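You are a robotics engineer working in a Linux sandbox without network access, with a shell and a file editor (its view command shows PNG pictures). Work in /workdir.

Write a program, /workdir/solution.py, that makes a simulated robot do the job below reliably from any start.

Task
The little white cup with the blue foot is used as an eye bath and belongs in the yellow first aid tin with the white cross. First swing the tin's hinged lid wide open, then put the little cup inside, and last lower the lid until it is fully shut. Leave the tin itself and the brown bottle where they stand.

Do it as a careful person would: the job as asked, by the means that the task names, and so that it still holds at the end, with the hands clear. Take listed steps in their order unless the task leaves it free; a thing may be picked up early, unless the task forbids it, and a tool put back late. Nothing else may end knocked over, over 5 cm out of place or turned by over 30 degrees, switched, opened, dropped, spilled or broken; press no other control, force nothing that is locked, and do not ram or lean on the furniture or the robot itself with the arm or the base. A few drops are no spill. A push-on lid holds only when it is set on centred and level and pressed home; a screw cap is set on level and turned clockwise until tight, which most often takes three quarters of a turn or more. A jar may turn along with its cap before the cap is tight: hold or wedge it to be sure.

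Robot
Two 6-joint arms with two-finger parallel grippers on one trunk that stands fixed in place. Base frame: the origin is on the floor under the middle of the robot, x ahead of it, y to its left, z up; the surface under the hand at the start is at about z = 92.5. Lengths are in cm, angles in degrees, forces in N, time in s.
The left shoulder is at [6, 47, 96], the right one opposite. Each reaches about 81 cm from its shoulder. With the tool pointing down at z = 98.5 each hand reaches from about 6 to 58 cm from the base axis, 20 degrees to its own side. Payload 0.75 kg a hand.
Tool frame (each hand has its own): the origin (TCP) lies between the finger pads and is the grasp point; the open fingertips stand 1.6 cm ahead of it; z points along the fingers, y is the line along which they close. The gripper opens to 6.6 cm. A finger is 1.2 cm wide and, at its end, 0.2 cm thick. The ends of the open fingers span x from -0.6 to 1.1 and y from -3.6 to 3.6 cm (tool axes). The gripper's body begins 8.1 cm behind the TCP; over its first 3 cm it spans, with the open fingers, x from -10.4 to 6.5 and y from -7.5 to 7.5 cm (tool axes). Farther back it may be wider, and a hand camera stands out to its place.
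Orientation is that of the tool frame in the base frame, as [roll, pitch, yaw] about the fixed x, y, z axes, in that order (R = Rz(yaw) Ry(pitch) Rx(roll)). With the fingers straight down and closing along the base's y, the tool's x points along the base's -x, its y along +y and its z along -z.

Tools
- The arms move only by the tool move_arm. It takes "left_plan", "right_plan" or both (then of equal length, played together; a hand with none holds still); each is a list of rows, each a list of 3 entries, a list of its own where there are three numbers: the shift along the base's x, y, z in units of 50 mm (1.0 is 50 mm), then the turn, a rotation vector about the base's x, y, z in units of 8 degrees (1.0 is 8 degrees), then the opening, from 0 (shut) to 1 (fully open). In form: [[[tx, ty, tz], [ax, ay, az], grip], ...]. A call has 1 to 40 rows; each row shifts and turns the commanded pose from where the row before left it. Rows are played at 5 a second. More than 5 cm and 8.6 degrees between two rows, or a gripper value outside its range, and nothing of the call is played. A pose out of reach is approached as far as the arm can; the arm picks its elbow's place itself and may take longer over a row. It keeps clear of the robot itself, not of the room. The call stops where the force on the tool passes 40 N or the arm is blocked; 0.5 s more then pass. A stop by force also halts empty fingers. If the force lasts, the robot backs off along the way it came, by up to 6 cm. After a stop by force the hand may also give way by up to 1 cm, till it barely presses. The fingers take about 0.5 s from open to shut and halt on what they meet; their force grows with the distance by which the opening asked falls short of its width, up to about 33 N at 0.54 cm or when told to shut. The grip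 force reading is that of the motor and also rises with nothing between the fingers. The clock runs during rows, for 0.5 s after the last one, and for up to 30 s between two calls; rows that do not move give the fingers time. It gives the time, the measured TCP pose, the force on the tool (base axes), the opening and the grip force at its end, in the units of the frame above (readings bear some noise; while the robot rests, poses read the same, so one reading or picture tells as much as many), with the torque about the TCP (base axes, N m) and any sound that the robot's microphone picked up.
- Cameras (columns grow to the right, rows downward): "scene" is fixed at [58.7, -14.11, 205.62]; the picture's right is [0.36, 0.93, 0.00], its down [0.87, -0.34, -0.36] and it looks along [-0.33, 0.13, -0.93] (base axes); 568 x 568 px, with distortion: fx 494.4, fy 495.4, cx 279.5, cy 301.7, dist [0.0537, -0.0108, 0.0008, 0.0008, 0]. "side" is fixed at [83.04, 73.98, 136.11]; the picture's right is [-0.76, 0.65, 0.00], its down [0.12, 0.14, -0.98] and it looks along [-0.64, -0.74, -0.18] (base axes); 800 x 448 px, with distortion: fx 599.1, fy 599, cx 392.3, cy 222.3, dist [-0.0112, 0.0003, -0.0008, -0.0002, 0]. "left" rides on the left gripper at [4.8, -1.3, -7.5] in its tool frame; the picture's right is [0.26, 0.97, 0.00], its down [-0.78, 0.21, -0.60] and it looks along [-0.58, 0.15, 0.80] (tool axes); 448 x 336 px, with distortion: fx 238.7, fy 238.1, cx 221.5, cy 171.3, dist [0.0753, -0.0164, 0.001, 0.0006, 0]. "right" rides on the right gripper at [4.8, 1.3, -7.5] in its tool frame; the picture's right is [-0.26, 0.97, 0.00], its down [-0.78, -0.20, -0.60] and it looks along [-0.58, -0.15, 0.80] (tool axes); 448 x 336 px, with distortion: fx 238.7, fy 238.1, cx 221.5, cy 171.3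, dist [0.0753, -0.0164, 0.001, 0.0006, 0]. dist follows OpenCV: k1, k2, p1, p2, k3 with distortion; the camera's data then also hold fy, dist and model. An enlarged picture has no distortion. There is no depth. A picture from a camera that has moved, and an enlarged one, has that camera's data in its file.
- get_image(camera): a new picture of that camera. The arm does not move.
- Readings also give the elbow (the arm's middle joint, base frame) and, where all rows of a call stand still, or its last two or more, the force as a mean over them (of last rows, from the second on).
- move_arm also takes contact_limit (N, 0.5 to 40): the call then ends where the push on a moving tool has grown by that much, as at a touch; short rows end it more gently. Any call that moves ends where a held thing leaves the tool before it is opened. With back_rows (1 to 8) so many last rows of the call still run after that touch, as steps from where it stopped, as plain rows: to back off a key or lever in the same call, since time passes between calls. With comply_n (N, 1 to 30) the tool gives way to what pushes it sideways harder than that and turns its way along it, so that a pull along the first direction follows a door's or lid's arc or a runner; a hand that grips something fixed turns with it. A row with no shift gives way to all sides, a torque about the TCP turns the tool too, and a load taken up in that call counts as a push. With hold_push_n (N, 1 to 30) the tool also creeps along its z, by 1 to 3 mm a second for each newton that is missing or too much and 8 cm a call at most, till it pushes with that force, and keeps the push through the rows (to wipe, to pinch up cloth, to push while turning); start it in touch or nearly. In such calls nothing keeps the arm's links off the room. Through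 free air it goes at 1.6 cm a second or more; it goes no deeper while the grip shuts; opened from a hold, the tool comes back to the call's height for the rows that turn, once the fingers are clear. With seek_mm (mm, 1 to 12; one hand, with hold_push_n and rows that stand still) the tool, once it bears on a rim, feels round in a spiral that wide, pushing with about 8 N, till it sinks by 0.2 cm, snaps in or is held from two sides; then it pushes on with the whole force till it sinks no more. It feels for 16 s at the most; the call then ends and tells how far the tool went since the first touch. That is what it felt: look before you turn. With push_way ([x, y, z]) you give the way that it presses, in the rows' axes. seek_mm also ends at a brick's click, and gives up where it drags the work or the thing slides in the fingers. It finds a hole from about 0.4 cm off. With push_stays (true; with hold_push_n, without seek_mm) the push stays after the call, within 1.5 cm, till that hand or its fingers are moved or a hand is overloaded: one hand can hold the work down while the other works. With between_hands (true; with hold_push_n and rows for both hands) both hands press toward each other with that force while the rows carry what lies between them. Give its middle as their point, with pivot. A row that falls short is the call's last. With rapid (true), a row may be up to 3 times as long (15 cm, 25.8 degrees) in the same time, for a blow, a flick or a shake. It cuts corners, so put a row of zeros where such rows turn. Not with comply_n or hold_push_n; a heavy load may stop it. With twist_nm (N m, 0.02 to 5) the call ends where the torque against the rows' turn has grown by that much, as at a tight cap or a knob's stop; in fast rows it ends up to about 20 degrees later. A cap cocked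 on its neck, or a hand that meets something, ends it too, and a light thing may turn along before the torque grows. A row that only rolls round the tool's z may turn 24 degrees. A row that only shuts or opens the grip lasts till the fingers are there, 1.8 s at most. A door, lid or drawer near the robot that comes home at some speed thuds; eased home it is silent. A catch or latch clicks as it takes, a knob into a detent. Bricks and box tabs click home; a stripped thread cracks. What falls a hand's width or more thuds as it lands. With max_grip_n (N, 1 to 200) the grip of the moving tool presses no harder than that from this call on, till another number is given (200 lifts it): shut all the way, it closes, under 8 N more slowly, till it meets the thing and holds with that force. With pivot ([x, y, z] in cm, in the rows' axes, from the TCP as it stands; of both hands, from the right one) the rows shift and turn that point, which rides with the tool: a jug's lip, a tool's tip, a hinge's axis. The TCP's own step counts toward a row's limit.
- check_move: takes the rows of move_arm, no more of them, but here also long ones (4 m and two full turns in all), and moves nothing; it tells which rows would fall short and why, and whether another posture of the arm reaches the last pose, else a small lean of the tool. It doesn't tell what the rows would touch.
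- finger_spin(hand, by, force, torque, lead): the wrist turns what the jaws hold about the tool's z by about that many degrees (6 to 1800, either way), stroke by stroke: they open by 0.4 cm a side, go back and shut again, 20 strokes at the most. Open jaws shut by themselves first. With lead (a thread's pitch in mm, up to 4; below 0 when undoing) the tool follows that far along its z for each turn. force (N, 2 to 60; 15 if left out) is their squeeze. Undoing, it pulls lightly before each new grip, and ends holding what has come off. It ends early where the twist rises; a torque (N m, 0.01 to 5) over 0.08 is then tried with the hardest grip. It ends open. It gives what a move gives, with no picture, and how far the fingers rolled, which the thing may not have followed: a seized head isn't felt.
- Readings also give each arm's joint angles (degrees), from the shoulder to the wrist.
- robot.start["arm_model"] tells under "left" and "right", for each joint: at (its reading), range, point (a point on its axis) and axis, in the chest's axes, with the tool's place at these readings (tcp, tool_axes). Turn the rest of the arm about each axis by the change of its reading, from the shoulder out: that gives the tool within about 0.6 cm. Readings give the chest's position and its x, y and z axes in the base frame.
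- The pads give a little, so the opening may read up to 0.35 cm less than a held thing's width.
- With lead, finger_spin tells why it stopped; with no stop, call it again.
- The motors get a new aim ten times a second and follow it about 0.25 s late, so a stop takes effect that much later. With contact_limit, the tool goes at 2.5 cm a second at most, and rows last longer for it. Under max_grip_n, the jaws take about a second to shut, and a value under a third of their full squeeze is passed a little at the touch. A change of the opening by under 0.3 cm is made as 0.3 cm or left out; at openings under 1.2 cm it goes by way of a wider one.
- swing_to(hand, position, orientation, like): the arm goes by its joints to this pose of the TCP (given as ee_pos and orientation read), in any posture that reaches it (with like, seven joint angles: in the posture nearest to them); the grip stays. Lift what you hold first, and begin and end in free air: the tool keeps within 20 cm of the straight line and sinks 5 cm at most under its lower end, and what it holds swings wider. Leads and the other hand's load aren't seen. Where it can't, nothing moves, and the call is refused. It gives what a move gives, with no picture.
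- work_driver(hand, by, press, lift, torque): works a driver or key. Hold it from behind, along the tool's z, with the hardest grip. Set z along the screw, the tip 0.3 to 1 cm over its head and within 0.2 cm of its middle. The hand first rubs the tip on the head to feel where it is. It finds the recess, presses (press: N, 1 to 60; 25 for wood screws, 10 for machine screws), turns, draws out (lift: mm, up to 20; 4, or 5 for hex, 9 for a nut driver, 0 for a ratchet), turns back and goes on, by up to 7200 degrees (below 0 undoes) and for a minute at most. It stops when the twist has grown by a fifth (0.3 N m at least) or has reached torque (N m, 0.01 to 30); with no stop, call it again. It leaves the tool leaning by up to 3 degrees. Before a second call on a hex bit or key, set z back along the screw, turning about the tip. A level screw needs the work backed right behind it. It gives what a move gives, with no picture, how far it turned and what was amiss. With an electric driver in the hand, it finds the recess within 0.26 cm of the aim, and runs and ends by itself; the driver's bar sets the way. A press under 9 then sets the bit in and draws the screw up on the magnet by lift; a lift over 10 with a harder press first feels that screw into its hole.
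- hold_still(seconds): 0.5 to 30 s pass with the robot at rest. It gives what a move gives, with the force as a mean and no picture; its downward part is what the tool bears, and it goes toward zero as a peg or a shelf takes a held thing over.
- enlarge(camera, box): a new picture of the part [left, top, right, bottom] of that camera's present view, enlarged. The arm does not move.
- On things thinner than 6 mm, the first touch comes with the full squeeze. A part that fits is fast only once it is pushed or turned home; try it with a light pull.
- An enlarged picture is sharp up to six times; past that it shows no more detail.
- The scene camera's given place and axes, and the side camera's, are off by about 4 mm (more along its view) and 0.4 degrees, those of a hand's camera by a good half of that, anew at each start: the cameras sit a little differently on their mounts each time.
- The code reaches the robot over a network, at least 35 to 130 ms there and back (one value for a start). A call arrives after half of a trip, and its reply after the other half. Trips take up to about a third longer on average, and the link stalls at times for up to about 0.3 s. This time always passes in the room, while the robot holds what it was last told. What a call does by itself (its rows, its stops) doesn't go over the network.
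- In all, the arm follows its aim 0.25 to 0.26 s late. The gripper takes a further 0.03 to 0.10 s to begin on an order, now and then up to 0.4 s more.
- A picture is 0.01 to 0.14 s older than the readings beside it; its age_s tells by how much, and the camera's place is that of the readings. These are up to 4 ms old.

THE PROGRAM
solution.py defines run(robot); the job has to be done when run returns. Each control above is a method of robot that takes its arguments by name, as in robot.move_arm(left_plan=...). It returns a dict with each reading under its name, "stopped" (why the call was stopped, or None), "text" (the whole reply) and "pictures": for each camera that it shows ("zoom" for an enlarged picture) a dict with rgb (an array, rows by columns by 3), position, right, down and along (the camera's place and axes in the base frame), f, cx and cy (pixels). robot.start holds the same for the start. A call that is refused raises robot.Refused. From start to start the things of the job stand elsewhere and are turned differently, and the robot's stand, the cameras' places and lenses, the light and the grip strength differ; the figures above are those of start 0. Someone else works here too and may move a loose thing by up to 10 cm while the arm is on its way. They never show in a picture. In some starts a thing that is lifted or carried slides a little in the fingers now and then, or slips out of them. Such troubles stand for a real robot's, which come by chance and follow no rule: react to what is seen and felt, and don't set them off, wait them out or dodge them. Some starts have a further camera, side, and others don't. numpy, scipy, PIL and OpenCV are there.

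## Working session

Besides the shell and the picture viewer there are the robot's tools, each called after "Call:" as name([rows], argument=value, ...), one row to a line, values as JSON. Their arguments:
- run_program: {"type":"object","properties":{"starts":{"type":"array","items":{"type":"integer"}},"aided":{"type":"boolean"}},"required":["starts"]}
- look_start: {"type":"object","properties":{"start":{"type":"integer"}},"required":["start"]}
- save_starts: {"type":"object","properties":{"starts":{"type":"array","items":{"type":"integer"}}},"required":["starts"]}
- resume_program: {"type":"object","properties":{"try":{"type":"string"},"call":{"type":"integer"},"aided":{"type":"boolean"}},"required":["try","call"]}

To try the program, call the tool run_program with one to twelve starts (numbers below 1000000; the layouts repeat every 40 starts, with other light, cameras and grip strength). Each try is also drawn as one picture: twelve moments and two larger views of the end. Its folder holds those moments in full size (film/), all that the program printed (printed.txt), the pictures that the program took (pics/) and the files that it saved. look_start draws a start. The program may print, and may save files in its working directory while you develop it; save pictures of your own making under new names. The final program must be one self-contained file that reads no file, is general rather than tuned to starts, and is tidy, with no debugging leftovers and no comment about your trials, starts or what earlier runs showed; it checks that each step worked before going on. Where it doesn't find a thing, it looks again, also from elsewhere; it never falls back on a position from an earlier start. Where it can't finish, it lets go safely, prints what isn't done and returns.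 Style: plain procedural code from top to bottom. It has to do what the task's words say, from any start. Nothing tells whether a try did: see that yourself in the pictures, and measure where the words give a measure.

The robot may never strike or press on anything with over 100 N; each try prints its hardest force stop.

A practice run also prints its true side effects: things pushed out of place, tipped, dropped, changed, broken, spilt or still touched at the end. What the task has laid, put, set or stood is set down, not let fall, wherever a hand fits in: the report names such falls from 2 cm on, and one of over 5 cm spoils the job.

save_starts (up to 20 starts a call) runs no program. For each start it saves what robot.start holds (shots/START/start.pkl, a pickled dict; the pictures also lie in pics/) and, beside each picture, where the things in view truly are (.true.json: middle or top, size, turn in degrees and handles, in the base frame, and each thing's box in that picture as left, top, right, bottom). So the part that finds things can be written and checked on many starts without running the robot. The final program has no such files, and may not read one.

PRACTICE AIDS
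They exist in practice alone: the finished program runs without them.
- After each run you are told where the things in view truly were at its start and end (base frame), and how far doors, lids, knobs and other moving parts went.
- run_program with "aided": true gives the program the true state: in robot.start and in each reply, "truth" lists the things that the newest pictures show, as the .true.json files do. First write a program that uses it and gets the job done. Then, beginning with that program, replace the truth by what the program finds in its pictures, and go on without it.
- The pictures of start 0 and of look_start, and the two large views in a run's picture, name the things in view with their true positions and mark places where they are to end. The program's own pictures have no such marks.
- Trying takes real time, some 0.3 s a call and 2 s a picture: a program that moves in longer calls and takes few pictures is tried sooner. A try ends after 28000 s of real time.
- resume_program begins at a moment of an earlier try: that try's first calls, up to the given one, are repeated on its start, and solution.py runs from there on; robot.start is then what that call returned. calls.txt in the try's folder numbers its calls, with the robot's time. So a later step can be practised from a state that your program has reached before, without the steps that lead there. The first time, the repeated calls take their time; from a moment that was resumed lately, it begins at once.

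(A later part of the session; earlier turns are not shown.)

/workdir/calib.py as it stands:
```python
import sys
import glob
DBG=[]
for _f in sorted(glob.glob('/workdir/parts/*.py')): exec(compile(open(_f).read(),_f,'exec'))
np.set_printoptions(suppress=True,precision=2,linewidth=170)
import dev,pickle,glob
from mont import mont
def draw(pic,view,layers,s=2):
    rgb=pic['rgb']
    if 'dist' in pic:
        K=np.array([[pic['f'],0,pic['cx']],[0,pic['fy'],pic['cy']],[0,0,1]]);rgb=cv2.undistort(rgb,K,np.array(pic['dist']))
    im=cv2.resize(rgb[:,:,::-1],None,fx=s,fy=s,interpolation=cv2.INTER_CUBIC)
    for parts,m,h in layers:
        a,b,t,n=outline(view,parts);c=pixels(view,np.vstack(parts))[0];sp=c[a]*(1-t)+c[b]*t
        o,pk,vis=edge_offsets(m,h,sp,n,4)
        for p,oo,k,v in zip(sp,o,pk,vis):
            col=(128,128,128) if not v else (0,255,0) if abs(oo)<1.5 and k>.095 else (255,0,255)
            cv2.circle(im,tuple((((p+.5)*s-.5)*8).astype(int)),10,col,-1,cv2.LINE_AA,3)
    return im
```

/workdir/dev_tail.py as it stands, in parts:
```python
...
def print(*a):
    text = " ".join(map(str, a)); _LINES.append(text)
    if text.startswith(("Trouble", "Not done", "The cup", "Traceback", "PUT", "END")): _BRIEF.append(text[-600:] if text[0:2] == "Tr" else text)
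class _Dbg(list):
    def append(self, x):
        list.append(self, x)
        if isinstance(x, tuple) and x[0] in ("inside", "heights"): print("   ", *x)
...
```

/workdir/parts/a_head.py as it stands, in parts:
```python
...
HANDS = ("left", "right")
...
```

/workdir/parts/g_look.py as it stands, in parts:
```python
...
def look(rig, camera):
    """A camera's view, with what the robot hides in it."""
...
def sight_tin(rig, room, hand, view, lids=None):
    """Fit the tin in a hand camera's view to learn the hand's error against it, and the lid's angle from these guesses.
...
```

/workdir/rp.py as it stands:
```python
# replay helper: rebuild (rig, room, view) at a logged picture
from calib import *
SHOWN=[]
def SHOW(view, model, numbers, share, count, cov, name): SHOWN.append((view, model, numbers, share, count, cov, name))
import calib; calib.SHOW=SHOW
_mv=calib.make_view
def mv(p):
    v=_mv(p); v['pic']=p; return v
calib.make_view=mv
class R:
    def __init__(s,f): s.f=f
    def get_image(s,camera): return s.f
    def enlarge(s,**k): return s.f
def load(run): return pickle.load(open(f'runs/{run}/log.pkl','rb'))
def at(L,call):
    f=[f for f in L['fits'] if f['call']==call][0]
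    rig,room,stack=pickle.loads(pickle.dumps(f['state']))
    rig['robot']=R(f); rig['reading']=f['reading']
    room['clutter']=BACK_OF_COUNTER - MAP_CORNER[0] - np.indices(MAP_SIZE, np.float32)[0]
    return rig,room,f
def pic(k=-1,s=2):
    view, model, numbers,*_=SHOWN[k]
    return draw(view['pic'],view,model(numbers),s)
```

```bash
cd /workdir && grep -H "NOTE" runs/023_start*/log.txt | sed 's/runs.023_start//' | cut -c1-170; echo; sed -n '/^pick_cup/,/^set_cup_down/p' runs/023_start251/log.txt | cut -c1-200
```

```text
251/log.txt:    NOTE 254.4 None heard: thud #199
253/log.txt:    NOTE 156.2 None left hand out of reach, approached as far as the arm can: row 31 (row 31: the arm is stretched; short by 0.7 cm and 2.0 degrees) #106
253/log.txt:    NOTE 276.7 None heard: thud #200
258/log.txt:    NOTE 207.3 stopped in row 1 (right hand): the force on the tool passed its limit at 40 N (the readings are from after the stop); the commanded pose is now
258/log.txt:    NOTE 211.8 stopped in row 1 (right hand): the force on the tool passed its limit at 40 N (the readings are from after the stop); the commanded pose is now
258/log.txt:    NOTE 272.4 None heard: thud #206
274/log.txt:    NOTE 177.4 stopped in row 1 (right hand): the force on the tool passed its limit at 40 N (the readings are from after the stop); the commanded pose is now
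274/log.txt:    NOTE 207.2 stopped in row 1 (right hand): the force on the tool passed its limit at 40 N (the readings are from after the stop); the commanded pose is now
274/log.txt:    NOTE 210.3 stopped in row 1 (right hand): the force on the tool passed its limit at 40 N (the readings are from after the stop); the commanded pose is now
278/log.txt:    NOTE 256.4 None heard: thud #202

pick_cup t=134.1 #96 +22 cpu 30 
 plan_lowering t=134.1 #96 +0 cpu 3 cost 5.9 [ 2.93 12.16 -5.   -4.69  0.87 -7.69 -0.   -0.53] foot [ 36.6    9.49 101.01]
 plan_staging t=134.1 #96 +0 cpu 1 offset [-12.01  -4.09  -1.28] room 6.5
    TRUE egg cup (24.4, 4.4, 112.2, 12) #97
    TRUE egg cup (24.3, 4.5, 111.0, 11) #98
 travel t=145.8 #98 +2 cpu 1 right off 0.66 at [ 23.27   2.93 113.94] hpr(14,32,3)
  FIT 14 grip [ 0.46  0.28  0.08 -0.01  0.1 ] share 0.71 40/69 26/26 sd [0.6 0.4 0.1 0.  0.1] #99
  FIT 15 tin [ 0.22  0.8  -2.09 -0.47 -0.04  0.31 98.44] share 0.98 41/42 0/0 sd [1.4 1.4 0.8 0.6 0.5 0.6 1. ] #99
    TRUE egg cup (27.2, 5.6, 111.8, 11) #102
    TRUE egg cup (30.1, 6.8, 112.1, 12) #104
 creep t=150.5 #104 +5 cpu 0 off 0.04 at [ 29.47   4.77 115.13] hpr(14,32,3)
  FIT 16 grip [ 0.47 -0.01 -0.01  0.02 -0.12] share 0.71 44/69 23/26 sd [0.6 0.4 0.1 0.  0. ] #105
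  FIT 17 tin [ 0.17  1.   -1.6  -0.53  0.15  0.14 98.43] share 0.97 61/63 0/0 sd [0.9 1.5 0.7 0.6 0.5 0.6 0.9] #105
    TRUE egg cup (33.0, 8.1, 112.5, 12) #107
    TRUE egg cup (36.0, 9.4, 113.2, 12) #109
 creep t=153.9 #109 +4 cpu 0 off 0.13 at [ 35.27   7.02 116.23] hpr(14,32,3)
  FIT 18 grip [-0.14  0.08  0.    0.    0.01] share 0.66 37/69 26/26 sd [0.4 0.3 0.  0.  0. ] #110
  FIT 19 tin [ 0.4   1.28 -1.1  -0.59  0.15  0.02 98.54] share 1.00 10/10 0/0 sd [1.2 1.6 0.8 0.7 0.6 0.6 1. ] #110
 plan_lowering t=153.9 #110 +0 cpu 5 cost 5.5 [  0.62   9.2   -4.15  -4.1    0.86 -10.06  -0.08  -0.67] foot [ 36.6    9.49 100.96]
    TRUE egg cup (36.0, 9.2, 110.4, 9) #117
    TRUE egg cup (36.2, 9.7, 107.4, 7) #122
  FIT 20 grip [-0.08 -0.22  0.01 -0.02  0.01] share 0.75 52/69 19/26 sd [0.4 0.3 0.  0.  0. ] #126
  FIT 21 tin [ 0.59  2.29 -1.03 -0.89  0.4  -0.3  98.5 ] share 0.77 40/55 4/4 sd [0.7 0.6 0.4 0.2 0.2 0.2 0.9] #126
    TRUE egg cup (36.4, 9.6, 104.8, 5) #134
  FIT 22 grip [ 0.01 -0.03 -0.01  0.   -0.  ] share 0.57 53/69 1/26 sd [0.5 0.4 0.  0.  0. ] #135
  FIT 23 tin [ 1.18  2.24 -1.25 -0.84  0.59 -0.23 98.31] share 0.75 64/89 0/0 sd [0.4 0.4 0.5 0.2 0.2 0.1 0.8] #135
    TRUE egg cup (36.5, 9.8, 104.5, 5) #136
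    TRUE egg cup (36.4, 9.9, 104.0, 5) #137
    TRUE egg cup (36.3, 9.9, 103.5, 5) #138
    heights [ 1.25  0.98  0.45 -0.01] xy [0.17 0.06 0.14 0.19]
    TRUE first aid tin lid (99.6,) #139
    TRUE egg cup (36.6, 9.8, 102.5, 1) #139
PUT right w0.6 p40 s-3 c5.5 cup z 103.5 tilt 5 off [0.  0.2] roll tilts [None, None, None] -> cup z 102.5 tilt 1 off [0.2 0.1] roll tilts [None, None, None]
 set_gap t=183.0 #139 +1 cpu 0 1.64
    heights [-1.81 -1.14 -0.3  -0.23] xy [0.12 0.16 0.14 0.17]
 creep t=194.1 #151 +9 cpu 0 off 0.33 at [ 35.49   7.21 112.75] hpr(11,35,4)
 plan_staging t=194.1 #151 +0 cpu 1 offset [-7.92 -6.36 -2.64] room 5.1
 creep t=198.9 #156 +5 cpu 0 off 0.11 at [ 27.59   0.99 109.86] hpr(12,36,4)
set_cup_down t=198.9 #156 +55 cpu 14 
```

```bash
cd /workdir && tail -75 runs/023_start279/log.txt | grep -v "creep\|heights\|plan_staging\|travel" | cut -c1-210; for s in 240 248 251 253 258 263 266 273 274 276 278; do grep "FIT" runs/023_start$s/log.txt | tail -1 | cut -c1-150; done
```

```text
    TRUE first aid tin lid (-0.0,) #289
    TRUE egg cup (43.2, -1.4, 102.5, 1) #295
shut_lid t=400.2 #302 +50 cpu 7 
 set_gap t=410.2 #305 +1 cpu 0 6.61
  FIT 33 find [42.64 -0.59 47.34 23.06  0.   -0.   -0.  ] share 0.76 111/148 sd [0.2 0.2 0.3 1.7 0.1 0.1 0.1] #306
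 plan_look t=410.2 #306 +0 cpu 0 cost 0.0 left [ 31.77  15.89 112.87] hpr(-30,30,90)
  FIT 34 tin [ 1.06 -0.81 -2.23  0.23 -0.56 -0.55 11.15] share 0.62 83/142 36/60 sd [0.6 0.3 0.5 0.2 0.3 0.3 3.9] #309
survey t=419.8 #309 +5 cpu 4 tin [42.64 -0.59 47.34] lid 11.1 cup None inside True bottle [ 51.39 -34.05] spots 71 edge 26.0
 plan_shutting t=419.8 #309 +0 cpu 2 cost 0.3 ('left', np.float64(0.30949767408563017), array([  1.77, -26.82,  52.29, 159.6 ,  57.13]))
  FIT 35 tin [-0.43 -0.73 -1.03  0.67 -0.56 -0.   11.08] share 0.79 163/210 sd [0.4 0.5 0.2 0.3 0.2 0.2 1. ] #312
 set_gap t=433.1 #313 +1 cpu 0 0.0
  FIT 36 tin [-0.35 -0.65 -1.08  0.61 -0.53 -0.06 11.13] share 0.73 65/89 sd [0.5 0.6 0.2 0.3 0.3 0.3 1. ] #316
shut_lid t=467.5 #345 +34 cpu 5 
 set_gap t=482.3 #349 +1 cpu 0 6.61
  FIT 37 find [42.66 -0.6  47.36 23.12  0.   -0.    0.  ] share 0.75 112/149 sd [0.2 0.2 0.3 1.7 0.1 0.1 0.1] #350
 plan_look t=482.3 #350 +0 cpu 0 cost 0.0 left [ 31.79  15.88 112.87] hpr(-30,30,90)
  FIT 38 tin [ 1.28 -0.85 -2.39  0.13 -0.53 -0.65 10.51] share 0.58 85/142 28/63 sd [0.6 0.3 0.4 0.2 0.4 0.3 2.8] #353
survey t=491.6 #353 +6 cpu 3 tin [42.66 -0.6  47.36] lid 10.5 cup None inside True bottle [ 51.39 -34.05] spots 71 edge 26.0
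 plan_shutting t=491.6 #353 +0 cpu 2 cost 0.3 ('left', np.float64(0.3076760492709888), array([  2.49, -24.15,  53.64, 152.09,  58.07]))
  FIT 39 tin [ 1.44 -1.71 -1.02  1.    0.41 -0.55 10.37] share 0.78 151/196 sd [0.5 0.5 0.2 0.3 0.2 0.2 1. ] #358
 set_gap t=504.7 #359 +1 cpu 0 0.0
  FIT 40 tin [ 1.49 -1.63 -1.02  0.98  0.44 -0.58 10.47] share 0.72 73/101 sd [0.6 0.7 0.2 0.3 0.3 0.3 1. ] #363
shut_lid t=541.9 #393 +38 cpu 4 
 set_gap t=556.4 #397 +1 cpu 0 6.55
  FIT 41 find [42.66 -0.6  47.37 22.97  0.   -0.    0.  ] share 0.76 112/148 sd [0.2 0.2 0.3 1.7 0.1 0.1 0.1] #398
 plan_look t=556.4 #398 +0 cpu 0 cost 0.0 left [ 31.79  15.88 112.87] hpr(-30,30,90)
  FIT 42 tin [ 1.15 -0.78 -2.37  0.14 -0.59 -0.61 11.16] share 0.57 83/143 27/61 sd [0.6 0.4 0.5 0.2 0.4 0.3 3.7] #401
survey t=565.6 #401 +6 cpu 3 tin [42.66 -0.6  47.37] lid 11.2 cup None inside True bottle [ 51.39 -34.05] spots 71 edge 26.0
 plan_shutting t=565.6 #401 +0 cpu 2 cost 0.3 ('left', np.float64(0.3082512591773424), array([  2.28, -25.6 ,  52.89, 154.6 ,  57.81]))
  FIT 43 tin [ 0.4  -1.56 -0.97  1.04 -0.11 -0.14 11.11] share 0.78 158/203 sd [0.4 0.5 0.2 0.3 0.2 0.2 1. ] #406
 set_gap t=579.7 #407 +1 cpu 0 0.0
  FIT 44 tin [ 0.45 -1.49 -1.06  0.99 -0.08 -0.2  11.14] share 0.76 73/96 sd [0.5 0.6 0.2 0.3 0.3 0.3 1. ] #412
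    TRUE egg cup (43.2, -1.3, 102.5, 1) #439
shut_lid t=618.2 #442 +39 cpu 5 
 set_gap t=633.2 #446 +1 cpu 0 6.61
  FIT 45 find [42.66 -0.6  47.4  22.75  0.   -0.    0.  ] share 0.76 112/148 sd [0.2 0.2 0.3 1.8 0.1 0.1 0.1] #447
 plan_look t=633.2 #447 +0 cpu 0 cost 0.0 left [ 41.49  19.1  112.87] hpr(-60,30,90)
  FIT 46 tin [ 2.1  -1.65 -1.33  0.44  0.15 -0.47 -0.83] share 0.70 101/142 42/65 sd [0.4 0.5 0.3 0.3 0.2 0.3 1.1] #450
survey t=643.3 #450 +6 cpu 3 tin [42.66 -0.6  47.4 ] lid 0.0 cup None inside True bottle [ 51.39 -34.06] spots 71 edge 26.0
The cup is in the tin and the lid is shut.
END t=653.0 calls 452 cpu 129
  FIT 28 tin [ 4.25 -4.48 -1.34  0.41  1.18 -0.23 -0.34] share 0.93 125/135 sd [0.3 0.5 0.4 0.3 0.2 0.2 0.7] #222
  FIT 31 tin [ 0.37  1.21  0.68  0.41 -0.13 -0.3   0.41] share 0.83 93/112 sd [0.4 0.5 0.6 0.4 0.2 0.4 1.4] #292
  FIT 28 tin [-0.42 -2.01 -0.96 -0.07  0.39 -0.1  -0.89] share 0.81 76/103 70/78 sd [0.6 0.5 0.4 0.3 0.3 0.3 4.5] #222
  FIT 27 tin [ 1.86  0.77  1.12 -0.17  0.25 -0.23 -1.56] share 0.68 75/111 sd [0.6 0.5 1.1 0.4 0.3 0.4 1.3] #224
  FIT 28 tin [-1.13 -3.1   2.54  0.2  -0.19 -0.42 -2.13] share 0.92 85/93 55/59 sd [0.5 0.5 0.4 0.3 0.3 0.4 1.4] #229
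  FIT 29 tin [-2.69  0.91  0.75  0.61 -0.1  -0.25 -1.09] share 0.58 56/108 43/65 sd [0.9 0.7 0.9 0.4 0.4 0.6 2. ] #248
  FIT 37 tin [ 3.59  0.15 -2.36 -0.81 -1.82  0.09 -1.  ] share 0.59 84/107 22/73 sd [0.4 0.6 0.4 0.3 0.2 0.3 1.2] #308
  FIT 28 tin [-0.05 -0.37  2.45  0.51  0.35 -0.05 -0.94] share 0.85 98/114 sd [0.5 0.4 0.9 0.3 0.4 0.3 1.2] #244
  FIT 28 tin [-0.96  0.93  2.3  -0.21 -0.25  0.07 -1.31] share 0.80 104/130 sd [0.4 0.6 0.4 0.2 0.2 0.3 1.3] #234
  FIT 28 tin [ 2.36 -4.73 -0.7   0.04 -0.43  0.32 -0.75] share 0.94 88/98 81/81 sd [0.4 0.4 0.4 0.2 0.3 0.2 1.4] #215
  FIT 27 tin [ 2.24  0.86  0.47 -0.03  0.18 -0.18 -0.82] share 0.93 97/104 sd [0.4 0.5 0.6 0.3 0.3 0.3 1.2] #223
```

```bash
cd /workdir && cat mont.py | head -20; python3 - <<'E'
import cv2,numpy as np
a=[cv2.resize(cv2.imread(f'/workdir/runs/023_start279/{n}'),(672,504)) for n in ('fit34_tin.jpg','fit35_tin.jpg','fit46_tin.jpg')]
b=cv2.imread('/workdir/runs/023_start279/fit33_find.jpg'); print(b.shape); b=cv2.resize(b[150:402,140:476],(672,504))
cv2.imwrite('/workdir/m.png',np.vstack([np.hstack(a[:2]),np.hstack([a[2],b])]))
E
```

```text
import sys,cv2,numpy as np
def mont(files,cols,out,scale=1.0,labels=None):
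    ims=[cv2.imread(f) if isinstance(f,str) else f for f in files]
    h=max(i.shape[0] for i in ims);w=max(i.shape[1] for i in ims)
    rows=(len(ims)+cols-1)//cols
    M=np.zeros((rows*h,cols*w,3),np.uint8)
    for k,i in enumerate(ims):
        i=i.copy()
        if labels: cv2.putText(i,str(labels[k]),(5,25),0,0.8,(255,0,255),2)
        M[k//cols*h:k//cols*h+i.shape[0],k%cols*w:k%cols*w+i.shape[1]]=i
    if scale!=1: M=cv2.resize(M,None,fx=scale,fy=scale,interpolation=cv2.INTER_AREA)
    cv2.imwrite(out,M)
if __name__=='__main__':
    mont(sys.argv[4:],int(sys.argv[2]),sys.argv[1],float(sys.argv[3]),[f.split('/')[-1][:-4] for f in sys.argv[4:]])
(568, 568, 3)
```

View /workdir/m.png

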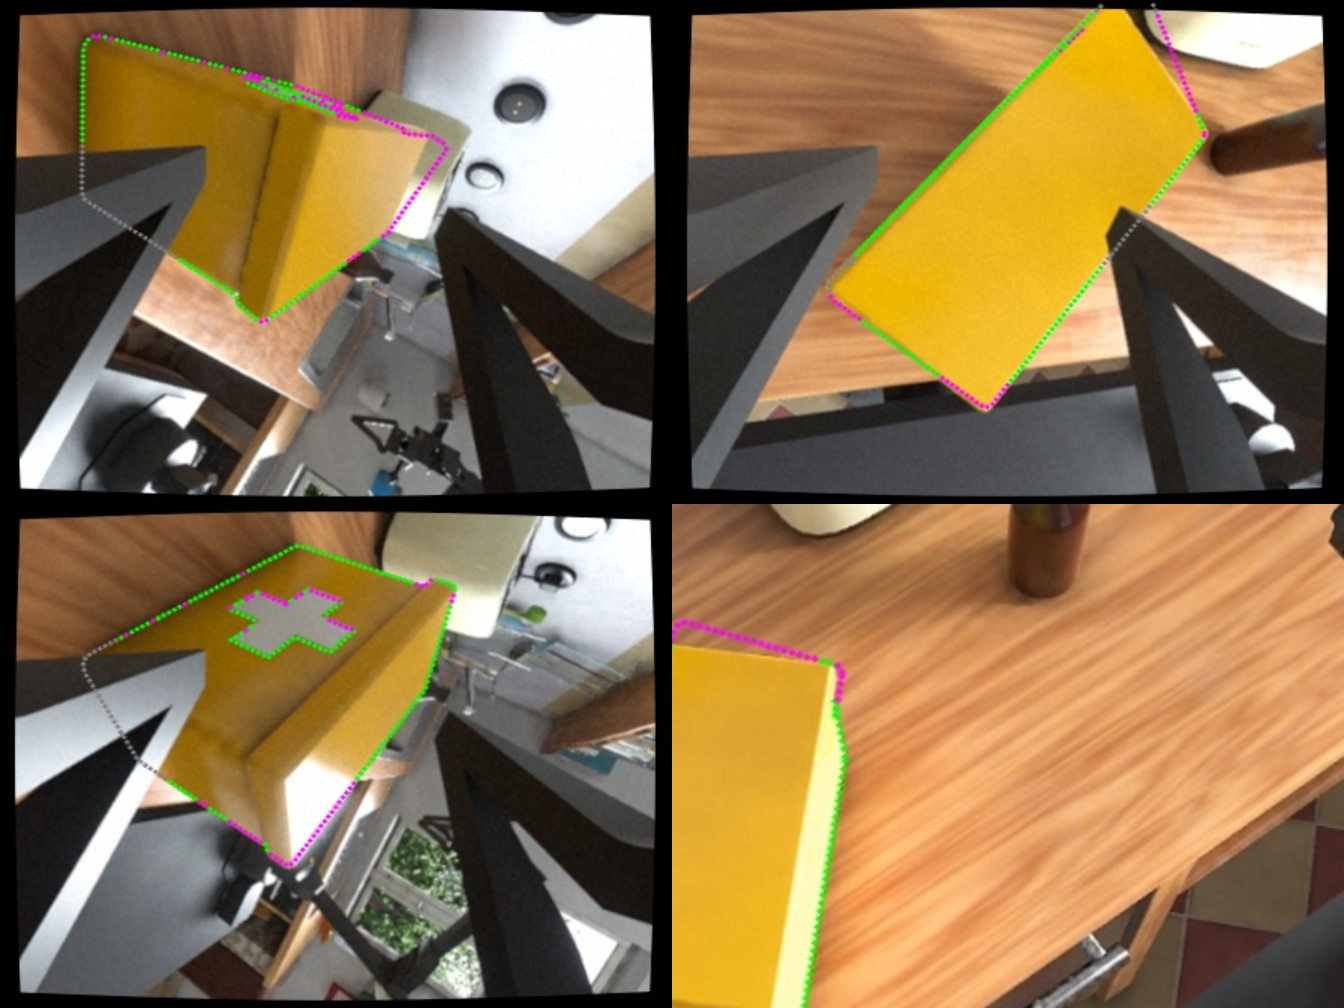

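```bash
cd /workdir && export OMP_NUM_THREADS=1 && cat > t_lid.py <<'E'
from rp import *
_fo=calib.fit_outlines; FITS=[]
def fo(*a):
    o=_fo(*a); FITS.append((a[2][-1],o)); return o
calib.fit_outlines=fo
for run in sorted(r[5:] for p in sys.argv[1].split(',') for r in glob.glob(f'runs/{p}*')):
    L=load(run)
    for f in L['fits']:
        if f['state'] and f['state'][2]==['survey'] and f['state'][1]['lid touched'] and f['state'][1]['lid']<65 and list(f['pictures'])[0] in HANDS and f['state'][1]['cup inside']:
            rig,room,_=at(L,f['call']); h=list(f['pictures'])[0]; FITS.clear()
            true=[t['now'] for t in f.get('truth') or [] if 'tin lid' in t['name']]
            was=room['lid']; ok=calib.sight_tin(rig,room,h,calib.look(rig,h),sorted({0.0,12.0,23.0,room['lid']}))
            shut=[o[1]*o[2] for g,o in FITS if o[0][6]<=2]; op=[(o[1]*o[2],o[0][6]) for g,o in FITS if o[0][6]>2]
            print(run,f['call'],'true',true,'was',was,'->',round(room['lid'],1),'shut %.0f'%max(shut,default=0),'open %.0f at %.1f'%max(op,default=(0,0)),flush=True)
E
timeout 560 python3 t_lid.py 023,022,020 2>&1 | tail -50
```

```text
020_start123 209 true [-0.0] was 0.0 -> 0.0 shut 174 open 125 at 8.9
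020_start124 238 true [-0.0] was 0.0 -> 0.0 shut 149 open 109 at 11.5
020_start125 224 true [-0.0] was 0.0 -> 0.0 shut 43 open 23 at 23.7
020_start130 220 true [-0.0] was 0.0 -> 0.0 shut 134 open 101 at 9.4
020_start132 240 true [-0.0] was 0.0 -> 0.0 shut 86 open 43 at 12.2
020_start135 225 true [-0.0] was 0.0 -> 0.0 shut 177 open 125 at 9.5
020_start136 228 true [-0.0] was 0.0 -> 0.0 shut 76 open 41 at 11.9
020_start137 231 true [-0.0] was 0.0 -> 0.0 shut 86 open 50 at 10.4
020_start138 334 true [-0.0] was 0.0 -> 0.0 shut 117 open 83 at 11.2
020_start140 308 true [-0.0] was 0.0 -> 0.0 shut 183 open 177 at 8.5
022_start129 218 true [-0.0] was 0.0 -> 0.0 shut 160 open 141 at 7.8
022_start133 312 true [-0.0] was 0.0 -> 0.0 shut 113 open 103 at 11.7
022_start142 219 true [-0.0] was 0.0 -> 0.0 shut 142 open 100 at 11.5
022_start146 294 true [-0.0] was 0.0 -> 0.0 shut 171 open 148 at 9.4
022_start147 235 true [-0.0] was 0.0 -> 0.0 shut 157 open 125 at 9.7
022_start148 221 true [-0.0] was 0.0 -> 11.0 shut 121 open 122 at 11.0
022_start148 265 true [-0.0] was 0.0 -> 10.9 shut 119 open 122 at 10.9
022_start148 312 true [-0.0] was 0.0 -> 0.0 shut 124 open 122 at 11.0
022_start151 364 true [-0.0] was 0.0 -> 0.0 shut 82 open 81 at 11.2
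022_start152 220 true [-0.0] was 0.0 -> 0.0 shut 83 open 40 at 9.9
022_start154 249 true [-0.0] was 0.0 -> 0.0 shut 169 open 137 at 11.0
022_start158 268 true [-0.0] was 0.0 -> 10.6 shut 61 open 81 at 10.6
022_start158 310 true [-0.0] was 0.0 -> 0.0 shut 85 open 80 at 10.2
022_start159 366 true [-0.0] was 0.0 -> 0.0 shut 121 open 92 at 11.0
022_start51 215 true [-0.0] was 0.0 -> 0.0 shut 151 open 149 at 8.9
023_start240 222 true [-0.0] was 0.0 -> 0.0 shut 116 open 57 at 8.5
023_start248 292 true [-0.0] was 0.0 -> 0.0 shut 77 open 75 at 3.8
023_start251 222 true [-0.0] was 0.0 -> 0.0 shut 118 open 113 at 9.7
023_start253 224 true [-0.0] was 0.0 -> 0.0 shut 51 open 45 at 11.7
023_start258 229 true [-0.0] was 0.0 -> 0.0 shut 129 open 84 at 11.2
023_start263 248 true [-0.0] was 0.0 -> 0.0 shut 59 open 47 at 12.1
023_start266 308 true [-0.0] was 0.0 -> 0.0 shut 62 open 40 at 11.6
023_start273 244 true [-0.0] was 0.0 -> 0.0 shut 84 open 38 at 10.8
023_start274 234 true [-0.0] was 0.0 -> 0.0 shut 82 open 65 at 11.0
023_start276 215 true [-0.0] was 0.0 -> 0.0 shut 159 open 142 at 9.7
023_start278 223 true [-0.0] was 0.0 -> 0.0 shut 90 open 38 at 10.8
023_start279 309 true [-0.0] was 0.0 -> 11.1 shut 71 open 77 at 11.1
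023_start279 353 true [-0.0] was 0.0 -> 10.5 shut 66 open 68 at 10.5
023_start279 401 true [-0.0] was 0.0 -> 11.2 shut 59 open 66 at 11.2
023_start279 450 true [-0.0] was 0.0 -> 0.0 shut 102 open 71 at 11.3
```

```bash
cd /workdir && cat parts/c_see.py parts/d_find.py
```

```text
# ---------------------------------------------------------------- pictures

def pixels(view, points):
    """Where points show in a view, and how far ahead of the camera they lie."""
    seen = (points - view["place"]) @ view["axes"].T
    return seen[..., :2] / np.maximum(seen[..., 2:], 0.05) * view["focal"] + view["centre"], seen[..., 2]


def rays(view, spots):
    flat = (np.asarray(spots, float) - view["centre"]) / view["focal"]
    return np.concatenate([flat, np.ones(flat.shape[:-1] + (1,))], axis=-1) @ view["axes"]


def sample(image, spots, outside=0.0):
    """An image's values at an array of pixel positions."""
    flat = spots.reshape(-1, 2)
    padded = np.zeros((-(-len(flat) // 1024) * 1024 or 1024, 2), np.float32)
    padded[:len(flat)] = np.clip(flat, -9999, 9999)
    values = cv2.remap(image, padded.reshape(-1, 1024, 2), None, cv2.INTER_LINEAR, borderValue=outside)
    return values.ravel()[:len(flat)].reshape(spots.shape[:-1])


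def hull(view, part):
    """Numbers of the vertices that outline a convex part in a view, and all its vertices' pixels."""
    spots, depth = pixels(view, part)
    ahead = np.flatnonzero(depth > 1.0)
    if len(ahead) < 3:
        return ahead[:0], spots
    return ahead[cv2.convexHull(spots[ahead].astype(np.float32), returnPoints=False).ravel()], spots


def silhouette(view, parts, grow=0):
    """Mask of what convex parts cover in a view, widened by some pixels."""
    mask = np.zeros(view["light"].shape, np.uint8)
    for part in parts:
        corners, spots = hull(view, part)
        if len(corners):
            cv2.fillConvexPoly(mask, np.round(spots[corners] * 8).astype(np.int32), 1, shift=3)
    if grow:
        mask = cv2.dilate(mask, cv2.getStructuringElement(cv2.MORPH_ELLIPSE, (2 * grow + 1, 2 * grow + 1)))
    return mask.astype(np.float32)


def make_view(picture):
    """A picture freed of distortion, with its camera and the colour measures that tell things apart."""
    focal = np.array([picture["f"], picture.get("fy", picture["f"])])
    centre = np.array([picture["cx"], picture["cy"]])
    rgb = np.asarray(picture["rgb"], np.float32)
    shown = np.ones(rgb.shape[:2], np.float32)
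    if picture.get("dist") is not None:
        lens = np.array([[focal[0], 0, centre[0]], [0, focal[1], centre[1]], [0, 0, 1]])
        rgb, shown = (cv2.undistort(image, lens, np.asarray(picture["dist"], float)) for image in (rgb, shown))
    red, green, blue = cv2.split(rgb)
    bleached, pale = np.maximum(green - blue - 1.5 * (red - green), 0), np.minimum(blue / (red + 12), 0.9)
    return {"place": np.array(picture["position"], float), "focal": focal, "centre": centre, "doubt": 0.1,
            "axes": np.array([picture["right"], picture["down"], picture["along"]], float),
            "light": np.log(rgb.max(axis=2) + 12),
            "yellow": np.clip((green - blue + bleached) / (red + 12), 0.15, 0.75),
            "pale": pale, "white": pale + 0.3 * np.log(blue + 12),
            "blue": (blue - red) / (blue + red + 24),
            "warm": (red - blue) / (red + 12),
            "hidden": (shown < 0.99).astype(np.float32)}


def outline(view, parts):
    """Samples along the outline of a union of convex parts.

    Gives for each the numbers of the two vertices it lies between, its share of the way and its outward normal.
    """
    covered = silhouette(view, parts)
    found, first = [], 0
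    for part in parts:
        corners, spots = hull(view, part)
        if len(corners) >= 3:
            start, end = corners, np.roll(corners, -1)
            edges = spots[end] - spots[start]
            way = np.r_[0, np.cumsum(length(edges))]
            at = np.arange(1.0, way[-1], OUTLINE_STEP)
            k = np.searchsorted(way, at) - 1
            share = (at - way[k]) / (way[k + 1] - way[k])
            normal = np.c_[edges[k, 1], -edges[k, 0]] / length(edges[k])[:, None]
            free = sample(covered, spots[start[k]] + share[:, None] * edges[k] + 3 * normal, 1.0) < 0.5
            found.append(np.c_[first + start[k], first + end[k], share, normal][free])
        first += len(part)
    found = np.vstack(found) if found else np.zeros((0, 5))
    return found[:, 0].astype(int), found[:, 1].astype(int), found[:, 2:3], found[:, 3:]


def edge_offsets(measure, hidden, spots, normals, span):
    """How far along each normal the measure steps down, how sharply, and whether the spot can be seen."""
    steps = np.arange(-span - 3, span + 4)
    line = spots[:, None] + steps[:, None] * normals[:, None]
    values, covered = sample(measure, line), sample(hidden, line, 1.0) > 0.01
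    n = 2 * span + 1
    drop = sum(w * (values[:, 3 - k:3 - k + n] - values[:, 3 + k:3 + k + n]) for k, w in ((1, 0.4), (2, 0.4), (3, 0.2)))
    drop[covered[:, :n] | covered[:, 6:]] = 0.0
    best = np.argmax(drop * np.exp(-0.5 * (steps[3:-3] / span) ** 2), axis=1).clip(1, n - 2)
    before, peak, after = (drop[np.arange(len(spots)), best + k] for k in (-1, 0, 1))
    between = np.clip(0.5 * (after - before) / np.maximum(2 * peak - before - after, 1e-3), -1, 1)
    return best - span + between, peak, ~(covered[:, span] | covered[:, span + 6])


def fit_outlines(view, model, guess, doubt, spans):
    """Fit a model's outlines to a view, with a guess of its numbers and the doubt in each (or their covariance).

    model(numbers) gives layers: (convex parts, a measure that is higher on them than around them, what hides them).
    The search narrows through the spans (pixels). Gives the numbers, the share of the visible outline that
    lies on an edge, the count of those samples and the numbers' covariance.
    """
    root = np.linalg.cholesky(doubt) if np.ndim(doubt) == 2 else np.diag(doubt)
    numbers, away = np.array(guess, float), np.zeros(len(guess))
    for span in spans:
        layers = model(numbers)
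        nudged = [model(numbers + 0.001 * step) for step in root.T]
        slopes, offsets, sharpness, visible = [], [], [], []
        for k, (parts, measure, hidden) in enumerate(layers):
            start, end, share, normals = outline(view, parts)
            corners = [pixels(view, np.vstack(other[k][0]))[0] for other in [layers] + nudged]
            spots, *moved = [c[start] * (1 - share) + c[end] * share for c in corners]
            slopes.append(np.stack([np.sum((m - spots) * normals, axis=1) / 0.001 for m in moved], axis=1))
            for values, found in zip((offsets, sharpness, visible), edge_offsets(measure, hidden, spots, normals, span)):
                values.append(found)
        slopes, offsets, sharpness, visible = (np.concatenate(v) for v in (slopes, offsets, sharpness, visible))
        trust = visible * np.clip((sharpness - 0.05) / 0.15, 0, 1)
        step = np.zeros(len(guess))
        for scale in (1.0, 0.5, 0.25, 0.2):
            noise = max(scale * span, 0.8)
            weight = trust / (1 + ((offsets - slopes @ step) / noise) ** 2) ** 2 / (6 * noise ** 2)
            knowledge = slopes.T @ (slopes * weight[:, None]) + np.eye(len(guess))
            step = np.linalg.solve(knowledge, slopes.T @ (weight * offsets) - away)
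        numbers, away = numbers + root @ step, away + step
    count = np.sum((trust > 0.3) & (np.abs(offsets - slopes @ step) < 1.5))
    return numbers, count / max(visible.sum(), 1), count, root @ np.linalg.inv(knowledge) @ root.T


# ---------------------------------------------------------------- finding things

def hide_robot(view, reading, own=None):
    """Mark what the arms cover in a view; own names the hand that carries the camera."""
    for hand in HANDS:
        place, axes = pose_of(reading, hand)
        gap = reading[hand + "_gripper_width"]
        fingers = [finger_shape(side, gap, depths) @ axes.T + place
                   for side in (1, -1) for depths in ((1.6, -2.3), (-2.3, -4.5, -7.2))]
        scale = view["focal"][0] / max(length(place - view["place"]), 1.0)
        mask = silhouette(view, fingers, 5 if hand == own else int(min(1.2 * scale, 30)) + 1)
        if hand != own:
            balls = arm_balls(hand, place, axes)
            for spot, depth, radius in zip(*pixels(view, balls[:, :3]), balls[:, 3]):
                if depth > 10:
                    cv2.circle(mask, spot.astype(int).tolist(), int((radius + 1.2) * view["focal"][0] / depth), 1.0, -1)
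        view["hidden"] = np.maximum(view["hidden"], mask)


def search_spans(view, point, reach):
    """Narrowing spans in pixels for a thing at a point that may be off by reach cm."""
    widest = np.clip(reach * view["focal"][0] / length(point - view["place"]), 6, 45)
    return [int(span) for span in np.geomspace(widest, 3, 6)] + [3]


def counter_spots(step):
    return grid(np.arange(22, 76, step), np.arange(-50, 45, step), [COUNTER])


def spots_near(thing, radius):
    offsets = grid(*2 * [np.arange(-radius, radius, 0.5)])
    return np.c_[thing[:2] + offsets, np.full(len(offsets), COUNTER)][length(offsets) < radius]


def best_spots(spots, scores, least, count):
    """The best-scoring spots that lie apart from each other, with their scores."""
    chosen = []
    while len(chosen) < count and scores.max() > least:
        chosen.append((spots[scores.argmax()], scores.max()))
        scores = np.where(length(spots - chosen[-1][0]) < 5, -np.inf, scores)
    return chosen


def ring(radius, count):
    around = np.linspace(0, 2 * np.pi, count, endpoint=False)
    return radius * np.c_[np.cos(around), np.sin(around)]


def shown_share(view, spots):
    return 1 - sample(view["hidden"], spots, 1.0).mean(axis=-1)


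def shown_values(view, measure, spots):
    """A measure at pixel positions, with the mean of the visible ones in place of the hidden ones."""
    shown = sample(view["hidden"], spots, 1.0) < 0.01
    values = sample(view[measure], spots)
    mean = (values * shown).sum(axis=-1, keepdims=True) / np.maximum(shown.sum(axis=-1, keepdims=True), 1)
    return np.where(shown, values, mean)


def in_and_around(view, parts):
    """Masks of what shows of convex parts, and of a band around them."""
    shown, inside = view["hidden"] == 0, silhouette(view, parts) > 0
    band = silhouette(view, parts, int(0.2 * np.sqrt(inside.sum())) + 3) > 0
    return inside & shown, band & shown & ~inside


def is_wood(view):
    return (view["yellow"] > 0.17) & (view["yellow"] < 0.4) & (view["pale"] > 0.2) & (view["pale"] < 0.55)


def bottle_parts(bottle):
    return [part + [bottle[0], bottle[1], COUNTER] for part in BOTTLE_SHAPE]


def tin_parts(tin, lid):
    hinge = np.vstack([HINGE_SHAPE, swung(HINGE_SHAPE + 1.2 * UP, lid)])
    return [from_tin(tin, part) for part in (BODY_SHAPE, swung(LID_SHAPE, lid), hinge)]


def tin_corners(room):
    return from_tin(room["tin"], np.vstack([grid(*BODY.T), swung(grid(*LID.T), room["lid"])[4:]]))


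def as_read(parts, error, place):
    """Where parts seem to be for a camera whose reading is off by the error: a turn about the place, and a shift."""
    spin = turn_by(error[:3])
    return [(part + error[3:6] - place) @ spin + place for part in parts]


def yellow_patches(view):
    """The (x, y) of the largest yellow patches that could be the tin."""
    mask = cv2.morphologyEx(((view["yellow"] > 0.4) & (view["hidden"] == 0)).astype(np.uint8),
                            cv2.MORPH_OPEN, np.ones((3, 3), np.uint8))
    _, _, stats, centres = cv2.connectedComponentsWithStats(mask)
    for k in 1 + np.argsort(-stats[1:, cv2.CC_STAT_AREA])[:3]:
        ray = rays(view, centres[k])
        distance = (COUNTER + 12 - view["place"][2]) / min(ray[2], -1e-3)
        middle = view["place"] + distance * ray
        area = stats[k, cv2.CC_STAT_AREA] * (distance / view["focal"][0]) ** 2
        if 15 < middle[0] < 85 and abs(middle[1]) < 55 and 60 < area < 1200:
            yield middle[:2]


def find_tin(view, tin, lids):
    """The tin as (x, y, yaw, lid angle), or None, begun from these lid angles. One that was seen before keeps its front."""
    def model(numbers):
        parts = as_read(tin_parts(numbers[:3], numbers[3]), np.r_[numbers[4:], 0, 0, 0], view["place"])
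        return [(parts, view["yellow"], view["hidden"])]

    def merit(fit):
        # Wood in glaring light turns yellowish too, but less so.
        inside = (silhouette(view, model(fit[0])[0][0]) > 0) & (view["hidden"] == 0)
        return fit[1] ** 2 * fit[2] * np.clip(np.sum(view["yellow"][inside] > 0.6) / max(inside.sum(), 1), 0.03, 0.5)

    yaws = np.arange(0, 360, 30) if tin is None else tin[2] + np.array([-25, 0, 25])
    guesses = [] if tin is None else [(tin, 2.5)]
    guesses += [(np.r_[middle, yaw], 6.0) for middle in yellow_patches(view) for yaw in yaws]
    fits = [fit_outlines(view, model, np.r_[guess, lid, 0, 0, 0], [5, 5, 25, 8 if len(lids) > 1 else 0.01] + 3 * [view["doubt"]],
                         search_spans(view, np.r_[guess[:2], COUNTER + 12], reach)) for guess, reach in guesses for lid in lids]
    numbers, share, count, _ = max(fits, key=merit, default=(None, 0, 0, None))
    SHOW(view, model, numbers, share, count, _, "find")
    return np.r_[numbers[:3], np.clip(numbers[3], 0, 100)] if share > 0.45 and count > 30 else None


def cross_side(view, tin, bottle):
    """1 if the view shows that the cross is on the tin's +x side, -1 if on the other, 0 if it doesn't tell."""
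    camera = into_tin(tin, view["place"])
    side = np.sign(camera[0])
    face = grid([BODY[1, 0]], np.arange(-9.0, 9.1, 0.5), np.arange(1.5, 13.0, 0.5))
    lean = (abs(camera[0]) - face[:, 0]) / np.maximum(camera[2] - face[:, 2], 1.0)
    face = face[lean * (BODY[1, 2] - face[:, 2]) > LID[1, 0] - BODY[1, 0] + 0.1]
    if not len(face):
        return 0
    across, along = np.abs(face[:, 1]), np.abs(face[:, 2] - CROSS_HEIGHT)
    inset = np.maximum(np.minimum(across, along) - CROSS_BAR, np.maximum(across, along) - CROSS_ARM)
    spots = pixels(view, from_tin(tin, face * [side, 1, 1]))[0]
    hidden = view["hidden"] if bottle is None else np.maximum(view["hidden"], silhouette(view, bottle_parts(bottle), 4))
    shown = sample(hidden, spots, 1.0) < 0.01
    on, off = shown & (inset < -0.5), shown & (inset > 1.0)
    if min(on.sum(), off.sum()) < 30 or np.linalg.eigvalsh(np.cov(spots[on].T))[0] < 2.0:
        return 0
    yellow, light = sample(view["yellow"], spots), sample(view["light"], spots)
    if np.mean(yellow[off] > 0.45) < 0.6:
        return 0
    if np.mean(yellow[on] > 0.45) > 0.9:
        return -int(side)
    white = (yellow[on] < 0.3) & (light[on] > np.median(light[off]) - 0.3)
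    return int(side) if white.mean() > 0.5 else 0


def find_bottle(view):
    """The bottle's (x, y), by its dark shoulder and cap; the counter shows through its body."""
    spots = counter_spots(0.8)
    (shoulder, depth), (cap, _) = pixels(view, spots + 12.0 * UP), pixels(view, spots + 16.5 * UP)
    scale = (view["focal"][0] / np.maximum(depth, 5.0))[:, None, None]
    inner = np.concatenate([shoulder[:, None] + scale * ring(2.2, 10), cap[:, None] + scale * ring(0.9, 5)], axis=1)
    outer = shoulder[:, None] + scale * ring(4.3, 16)
    scores = np.percentile(shown_values(view, "light", outer), 35, axis=1) - shown_values(view, "light", inner).mean(axis=1)
    on_wood = sample(is_wood(view).astype(np.float32), outer).mean(axis=1) > 0.25
    scores[~on_wood | (shown_share(view, inner) < 0.5) | (depth < 5)] = 0
    best = (0.45, None)
    for spot, _ in best_spots(spots, scores, 0.3, 8):
        bottle, share, _, _ = fit_outlines(view, lambda xy: [(bottle_parts(xy)[1:], -0.4 * view["light"], view["hidden"])],
                                           spot[:2], [1.5, 1.5], search_spans(view, spot, 1.5))
        inside, around = in_and_around(view, bottle_parts(bottle)[1:])
        if inside.sum() > 40 and around.any():
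            darker = np.median(view["light"][around]) - np.percentile(view["light"][inside], 70)
            merit = min(darker, 0.6) * is_wood(view)[around].mean() + 0.4 * share
            if merit > best[0]:
                best = (merit, bottle)
    return best[1]


def cup_frame(cup):
    """The foot's middle and the axes of a cup at (x, y, heading, lean); lean is 0 when it stands.

    x and y are those of the bowl's middle, and a lying cup's mouth points along the heading.
    """
    axes = turn("z", cup[2]) @ turn("y", cup[3])
    lowest = min((part @ axes[2]).min() for part in CUP_SHAPE)
    return np.r_[cup[:2] - BOWL_HEIGHT * axes[:2, 2], COUNTER - lowest], axes


def bowl_middle(cup):
    foot, axes = cup_frame(cup)
    return foot + BOWL_HEIGHT * axes[:, 2]


def cup_parts(foot, axes):
    return [part @ axes.T + foot for part in CUP_SHAPE]


def cup_layers(view, parts):
    """The white bowl, and the blue foot as far as it shows beside the bowl and the stem."""
    return [(parts[:1], view["white"], view["hidden"]),
            (parts[2:], view["blue"], np.maximum(view["hidden"], silhouette(view, parts[:2], 2)))]


def cup_likeness(view, parts):
    """How well the colours in and around these parts suit a white bowl with a blue foot."""
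    inside, around = in_and_around(view, parts)
    bowl = inside & (silhouette(view, parts[:1]) > 0)
    if bowl.sum() < 20 or not around.any():
        return 0.0
    pale = np.clip((view["pale"] - np.percentile(view["pale"][around], 30)) / 0.3, 0, 1)
    blue = view["blue"] > 0.12
    overlap = pale[inside].sum() / (inside.sum() + pale[around].sum())
    colour = (np.sum(blue & inside & ~bowl) - 2 * np.sum(blue & (bowl | around))) / bowl.sum()
    return (overlap + colour) * min(1.0, 0.4 + is_wood(view)[around].mean())


def find_cup(view, spots):
    """The cup as (x, y, heading, lean): a pale, bright disc of its size on the wood at one of these spots."""
    centre, depth = pixels(view, spots + 3.3 * UP)
    scale = (view["focal"][0] / np.maximum(depth, 5.0))[:, None, None]
    inner = centre[:, None] + scale * np.vstack([ring(0.7, 4), ring(1.6, 8)])
    rim, outer = (centre[:, None] + scale * ring(radius, 16) for radius in (2.0, 3.8))
    around = shown_values(view, "pale", outer)
    scores = shown_values(view, "pale", inner).mean(axis=1) - np.percentile(around, (50, 75), axis=1).mean(axis=0)
    bright = shown_values(view, "light", rim).max(axis=1) > np.median(shown_values(view, "light", outer), axis=1) - 0.45
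    scores[~bright | (np.percentile(around, 25, axis=1) > 0.55) | (depth < 5)
           | (shown_share(view, inner) < 0.6) | (shown_share(view, outer) < 0.4)] = 0
    best = (0.5, None)
    for spot, _ in best_spots(spots, scores, 0.17, 4):
        for heading, lean in [(0, 0)] + [(heading, LYING) for heading in range(0, 360, 45)]:
            def model(n):
                return [(cup_parts(*cup_frame(np.r_[n, lean])), view["pale"], view["hidden"])]
            cup, share, count, _ = fit_outlines(view, model, [spot[0], spot[1], heading], [1.5, 1.5, 25],
                                                search_spans(view, spot, 1.5)[::2])
            cup, girth = np.r_[cup, lean], OUTLINE_STEP * count * pixels(view, spot)[1] / view["focal"][0]
            merit = cup_likeness(view, cup_parts(*cup_frame(cup))) + (0.0 if lean else 0.08)
            if girth > 9 and merit + share > 1.2 and merit > best[0]:
                best = (merit, cup)
    return best[1]


def shows_cup_inside(view, tin, lid):
    """Whether the bright ring of the cup's rim shows in the open tin, at the height that it has on top of a roll."""
    shown = (silhouette(view, tin_parts(tin, lid)[1:2], 3) == 0) & (view["hidden"] == 0) & (view["pale"] > 0.5)
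    centres = grid(np.arange(-2.5, 2.6, 0.2), np.arange(-9.5, 9.6, 0.2), [ROLL_TOPS[0, 2] + CUP_HEIGHT])
    inner, rim, outer = (pixels(view, from_tin(tin, centres[:, None] + np.c_[ring(radius, 20), np.zeros(20)]))[0]
                         for radius in (1.4, 2.25, 3.0))
    brighter = sample(view["light"], rim) - np.maximum(sample(view["light"], inner), sample(view["light"], outer))
    share = np.mean((brighter > 0.15) & (sample(shown.astype(np.float32), rim) > 0.5), axis=1).max()
    DBG.append(("inside", share))
    return share > 0.5


def counter_maps(view, things):
    """Each cell's (1 cm, from MAP_CORNER) distance from the clutter at the back, spots with bare wood around, and the front edge."""
    x, y = np.indices(MAP_SIZE) + MAP_CORNER[:, None, None]
    spots = pixels(view, np.stack([x, y, np.full(MAP_SIZE, COUNTER)], axis=-1))[0]
    covered = sample(silhouette(view, things, 4), spots) > 0.5
    wood = sample(view["hidden"], spots, 1.0) < 0.01
    beside = wood & ~covered & (sample(silhouette(view, things, 16), spots) > 0.5)
    warm = sample(cv2.blur(view["warm"], (3, 3)), spots)
    wood &= warm > np.median(warm[beside]) - 0.1
    # A wall shelf may hide the back of the counter from a camera that looks down from over there.
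    wood &= (x < BACK_OF_COUNTER) | (x + view["place"][0] < 2 * BACK_OF_COUNTER + 10)
    bare = cv2.morphologyEx((wood | covered).astype(np.uint8), cv2.MORPH_CLOSE, np.ones((3, 3), np.uint8))
    bare = cv2.morphologyEx(bare, cv2.MORPH_OPEN, np.ones((9, 9), np.uint8))
    clutter = (bare == 0) & (x >= BACK_OF_COUNTER) & (y <= y[bare > 0].max(initial=0.0))
    apart, inside, from_edge, from_things = (cv2.distanceTransform(mask.astype(np.uint8), cv2.DIST_L2, 5)
                                             for mask in (~clutter, clutter, bare, ~covered))
    free = (from_edge > 5) & (from_things > 3) & (x % 3 == 0) & (y % 4 == 0) & (x < BACK_OF_COUNTER) & (np.abs(y) < 35)
    fronts = np.where(bare > 0, x, np.inf).min(axis=0)
    return apart - inside, np.c_[x[free], y[free]], np.median(fronts[np.isfinite(fronts)]) if bare.any() else 0.0
```

```bash
cd /workdir && export OMP_NUM_THREADS=1 && python3 - <<'E'
import pickle,glob,numpy as np
for r in sorted(glob.glob('runs/023_start*')):
    L=pickle.load(open(r+'/log.pkl','rb')); seq=[]; opened=False
    for kw,m in L['moves']:
        lid=[t['now'] for t in m.get('truth') or [] if 'tin lid' in t['name']]
        if not lid: continue
        if lid[0]>90: opened=True
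        if opened and lid[0]<20:
            seq.append(f"{lid[0]:.1f}"+('!' if 'thud' in m['text'] else ''))
            if lid[0]<0.05: break
    print(r[-3:],' '.join(seq))
E
```

```text
240 15.6 11.6 9.8 8.7 6.4 4.6 3.7 1.5 0.4 -0.0
248 16.4 6.9 5.5 5.4 2.8 0.7 -0.0
251 16.9 11.2 6.1 5.9 4.5 2.9 1.7 -0.0!
253 17.5 13.1 7.4 6.5 4.6 2.5 1.6 0.0!
258 18.5 14.2 12.1 6.7 5.5 1.7 1.0 -0.0!
263 18.4 14.8 11.6 9.9 7.9 3.8 3.7 1.4 1.1 -0.0
266 17.7 11.8 8.8 8.0 6.0 4.8 3.0 1.0 -0.0
273 16.0 9.4 5.2 4.9 3.5 0.7 -0.0
274 19.5 14.5 11.5 6.7 4.6 4.0 0.1 -0.0
276 15.4 8.9 7.5 6.1 4.8 2.4 0.9 -0.0
278 18.1 9.3 7.5 6.0 5.5 1.8 0.2! -0.0
279 19.9 13.2 6.8 6.3 3.4 2.6 1.0 -0.0
```

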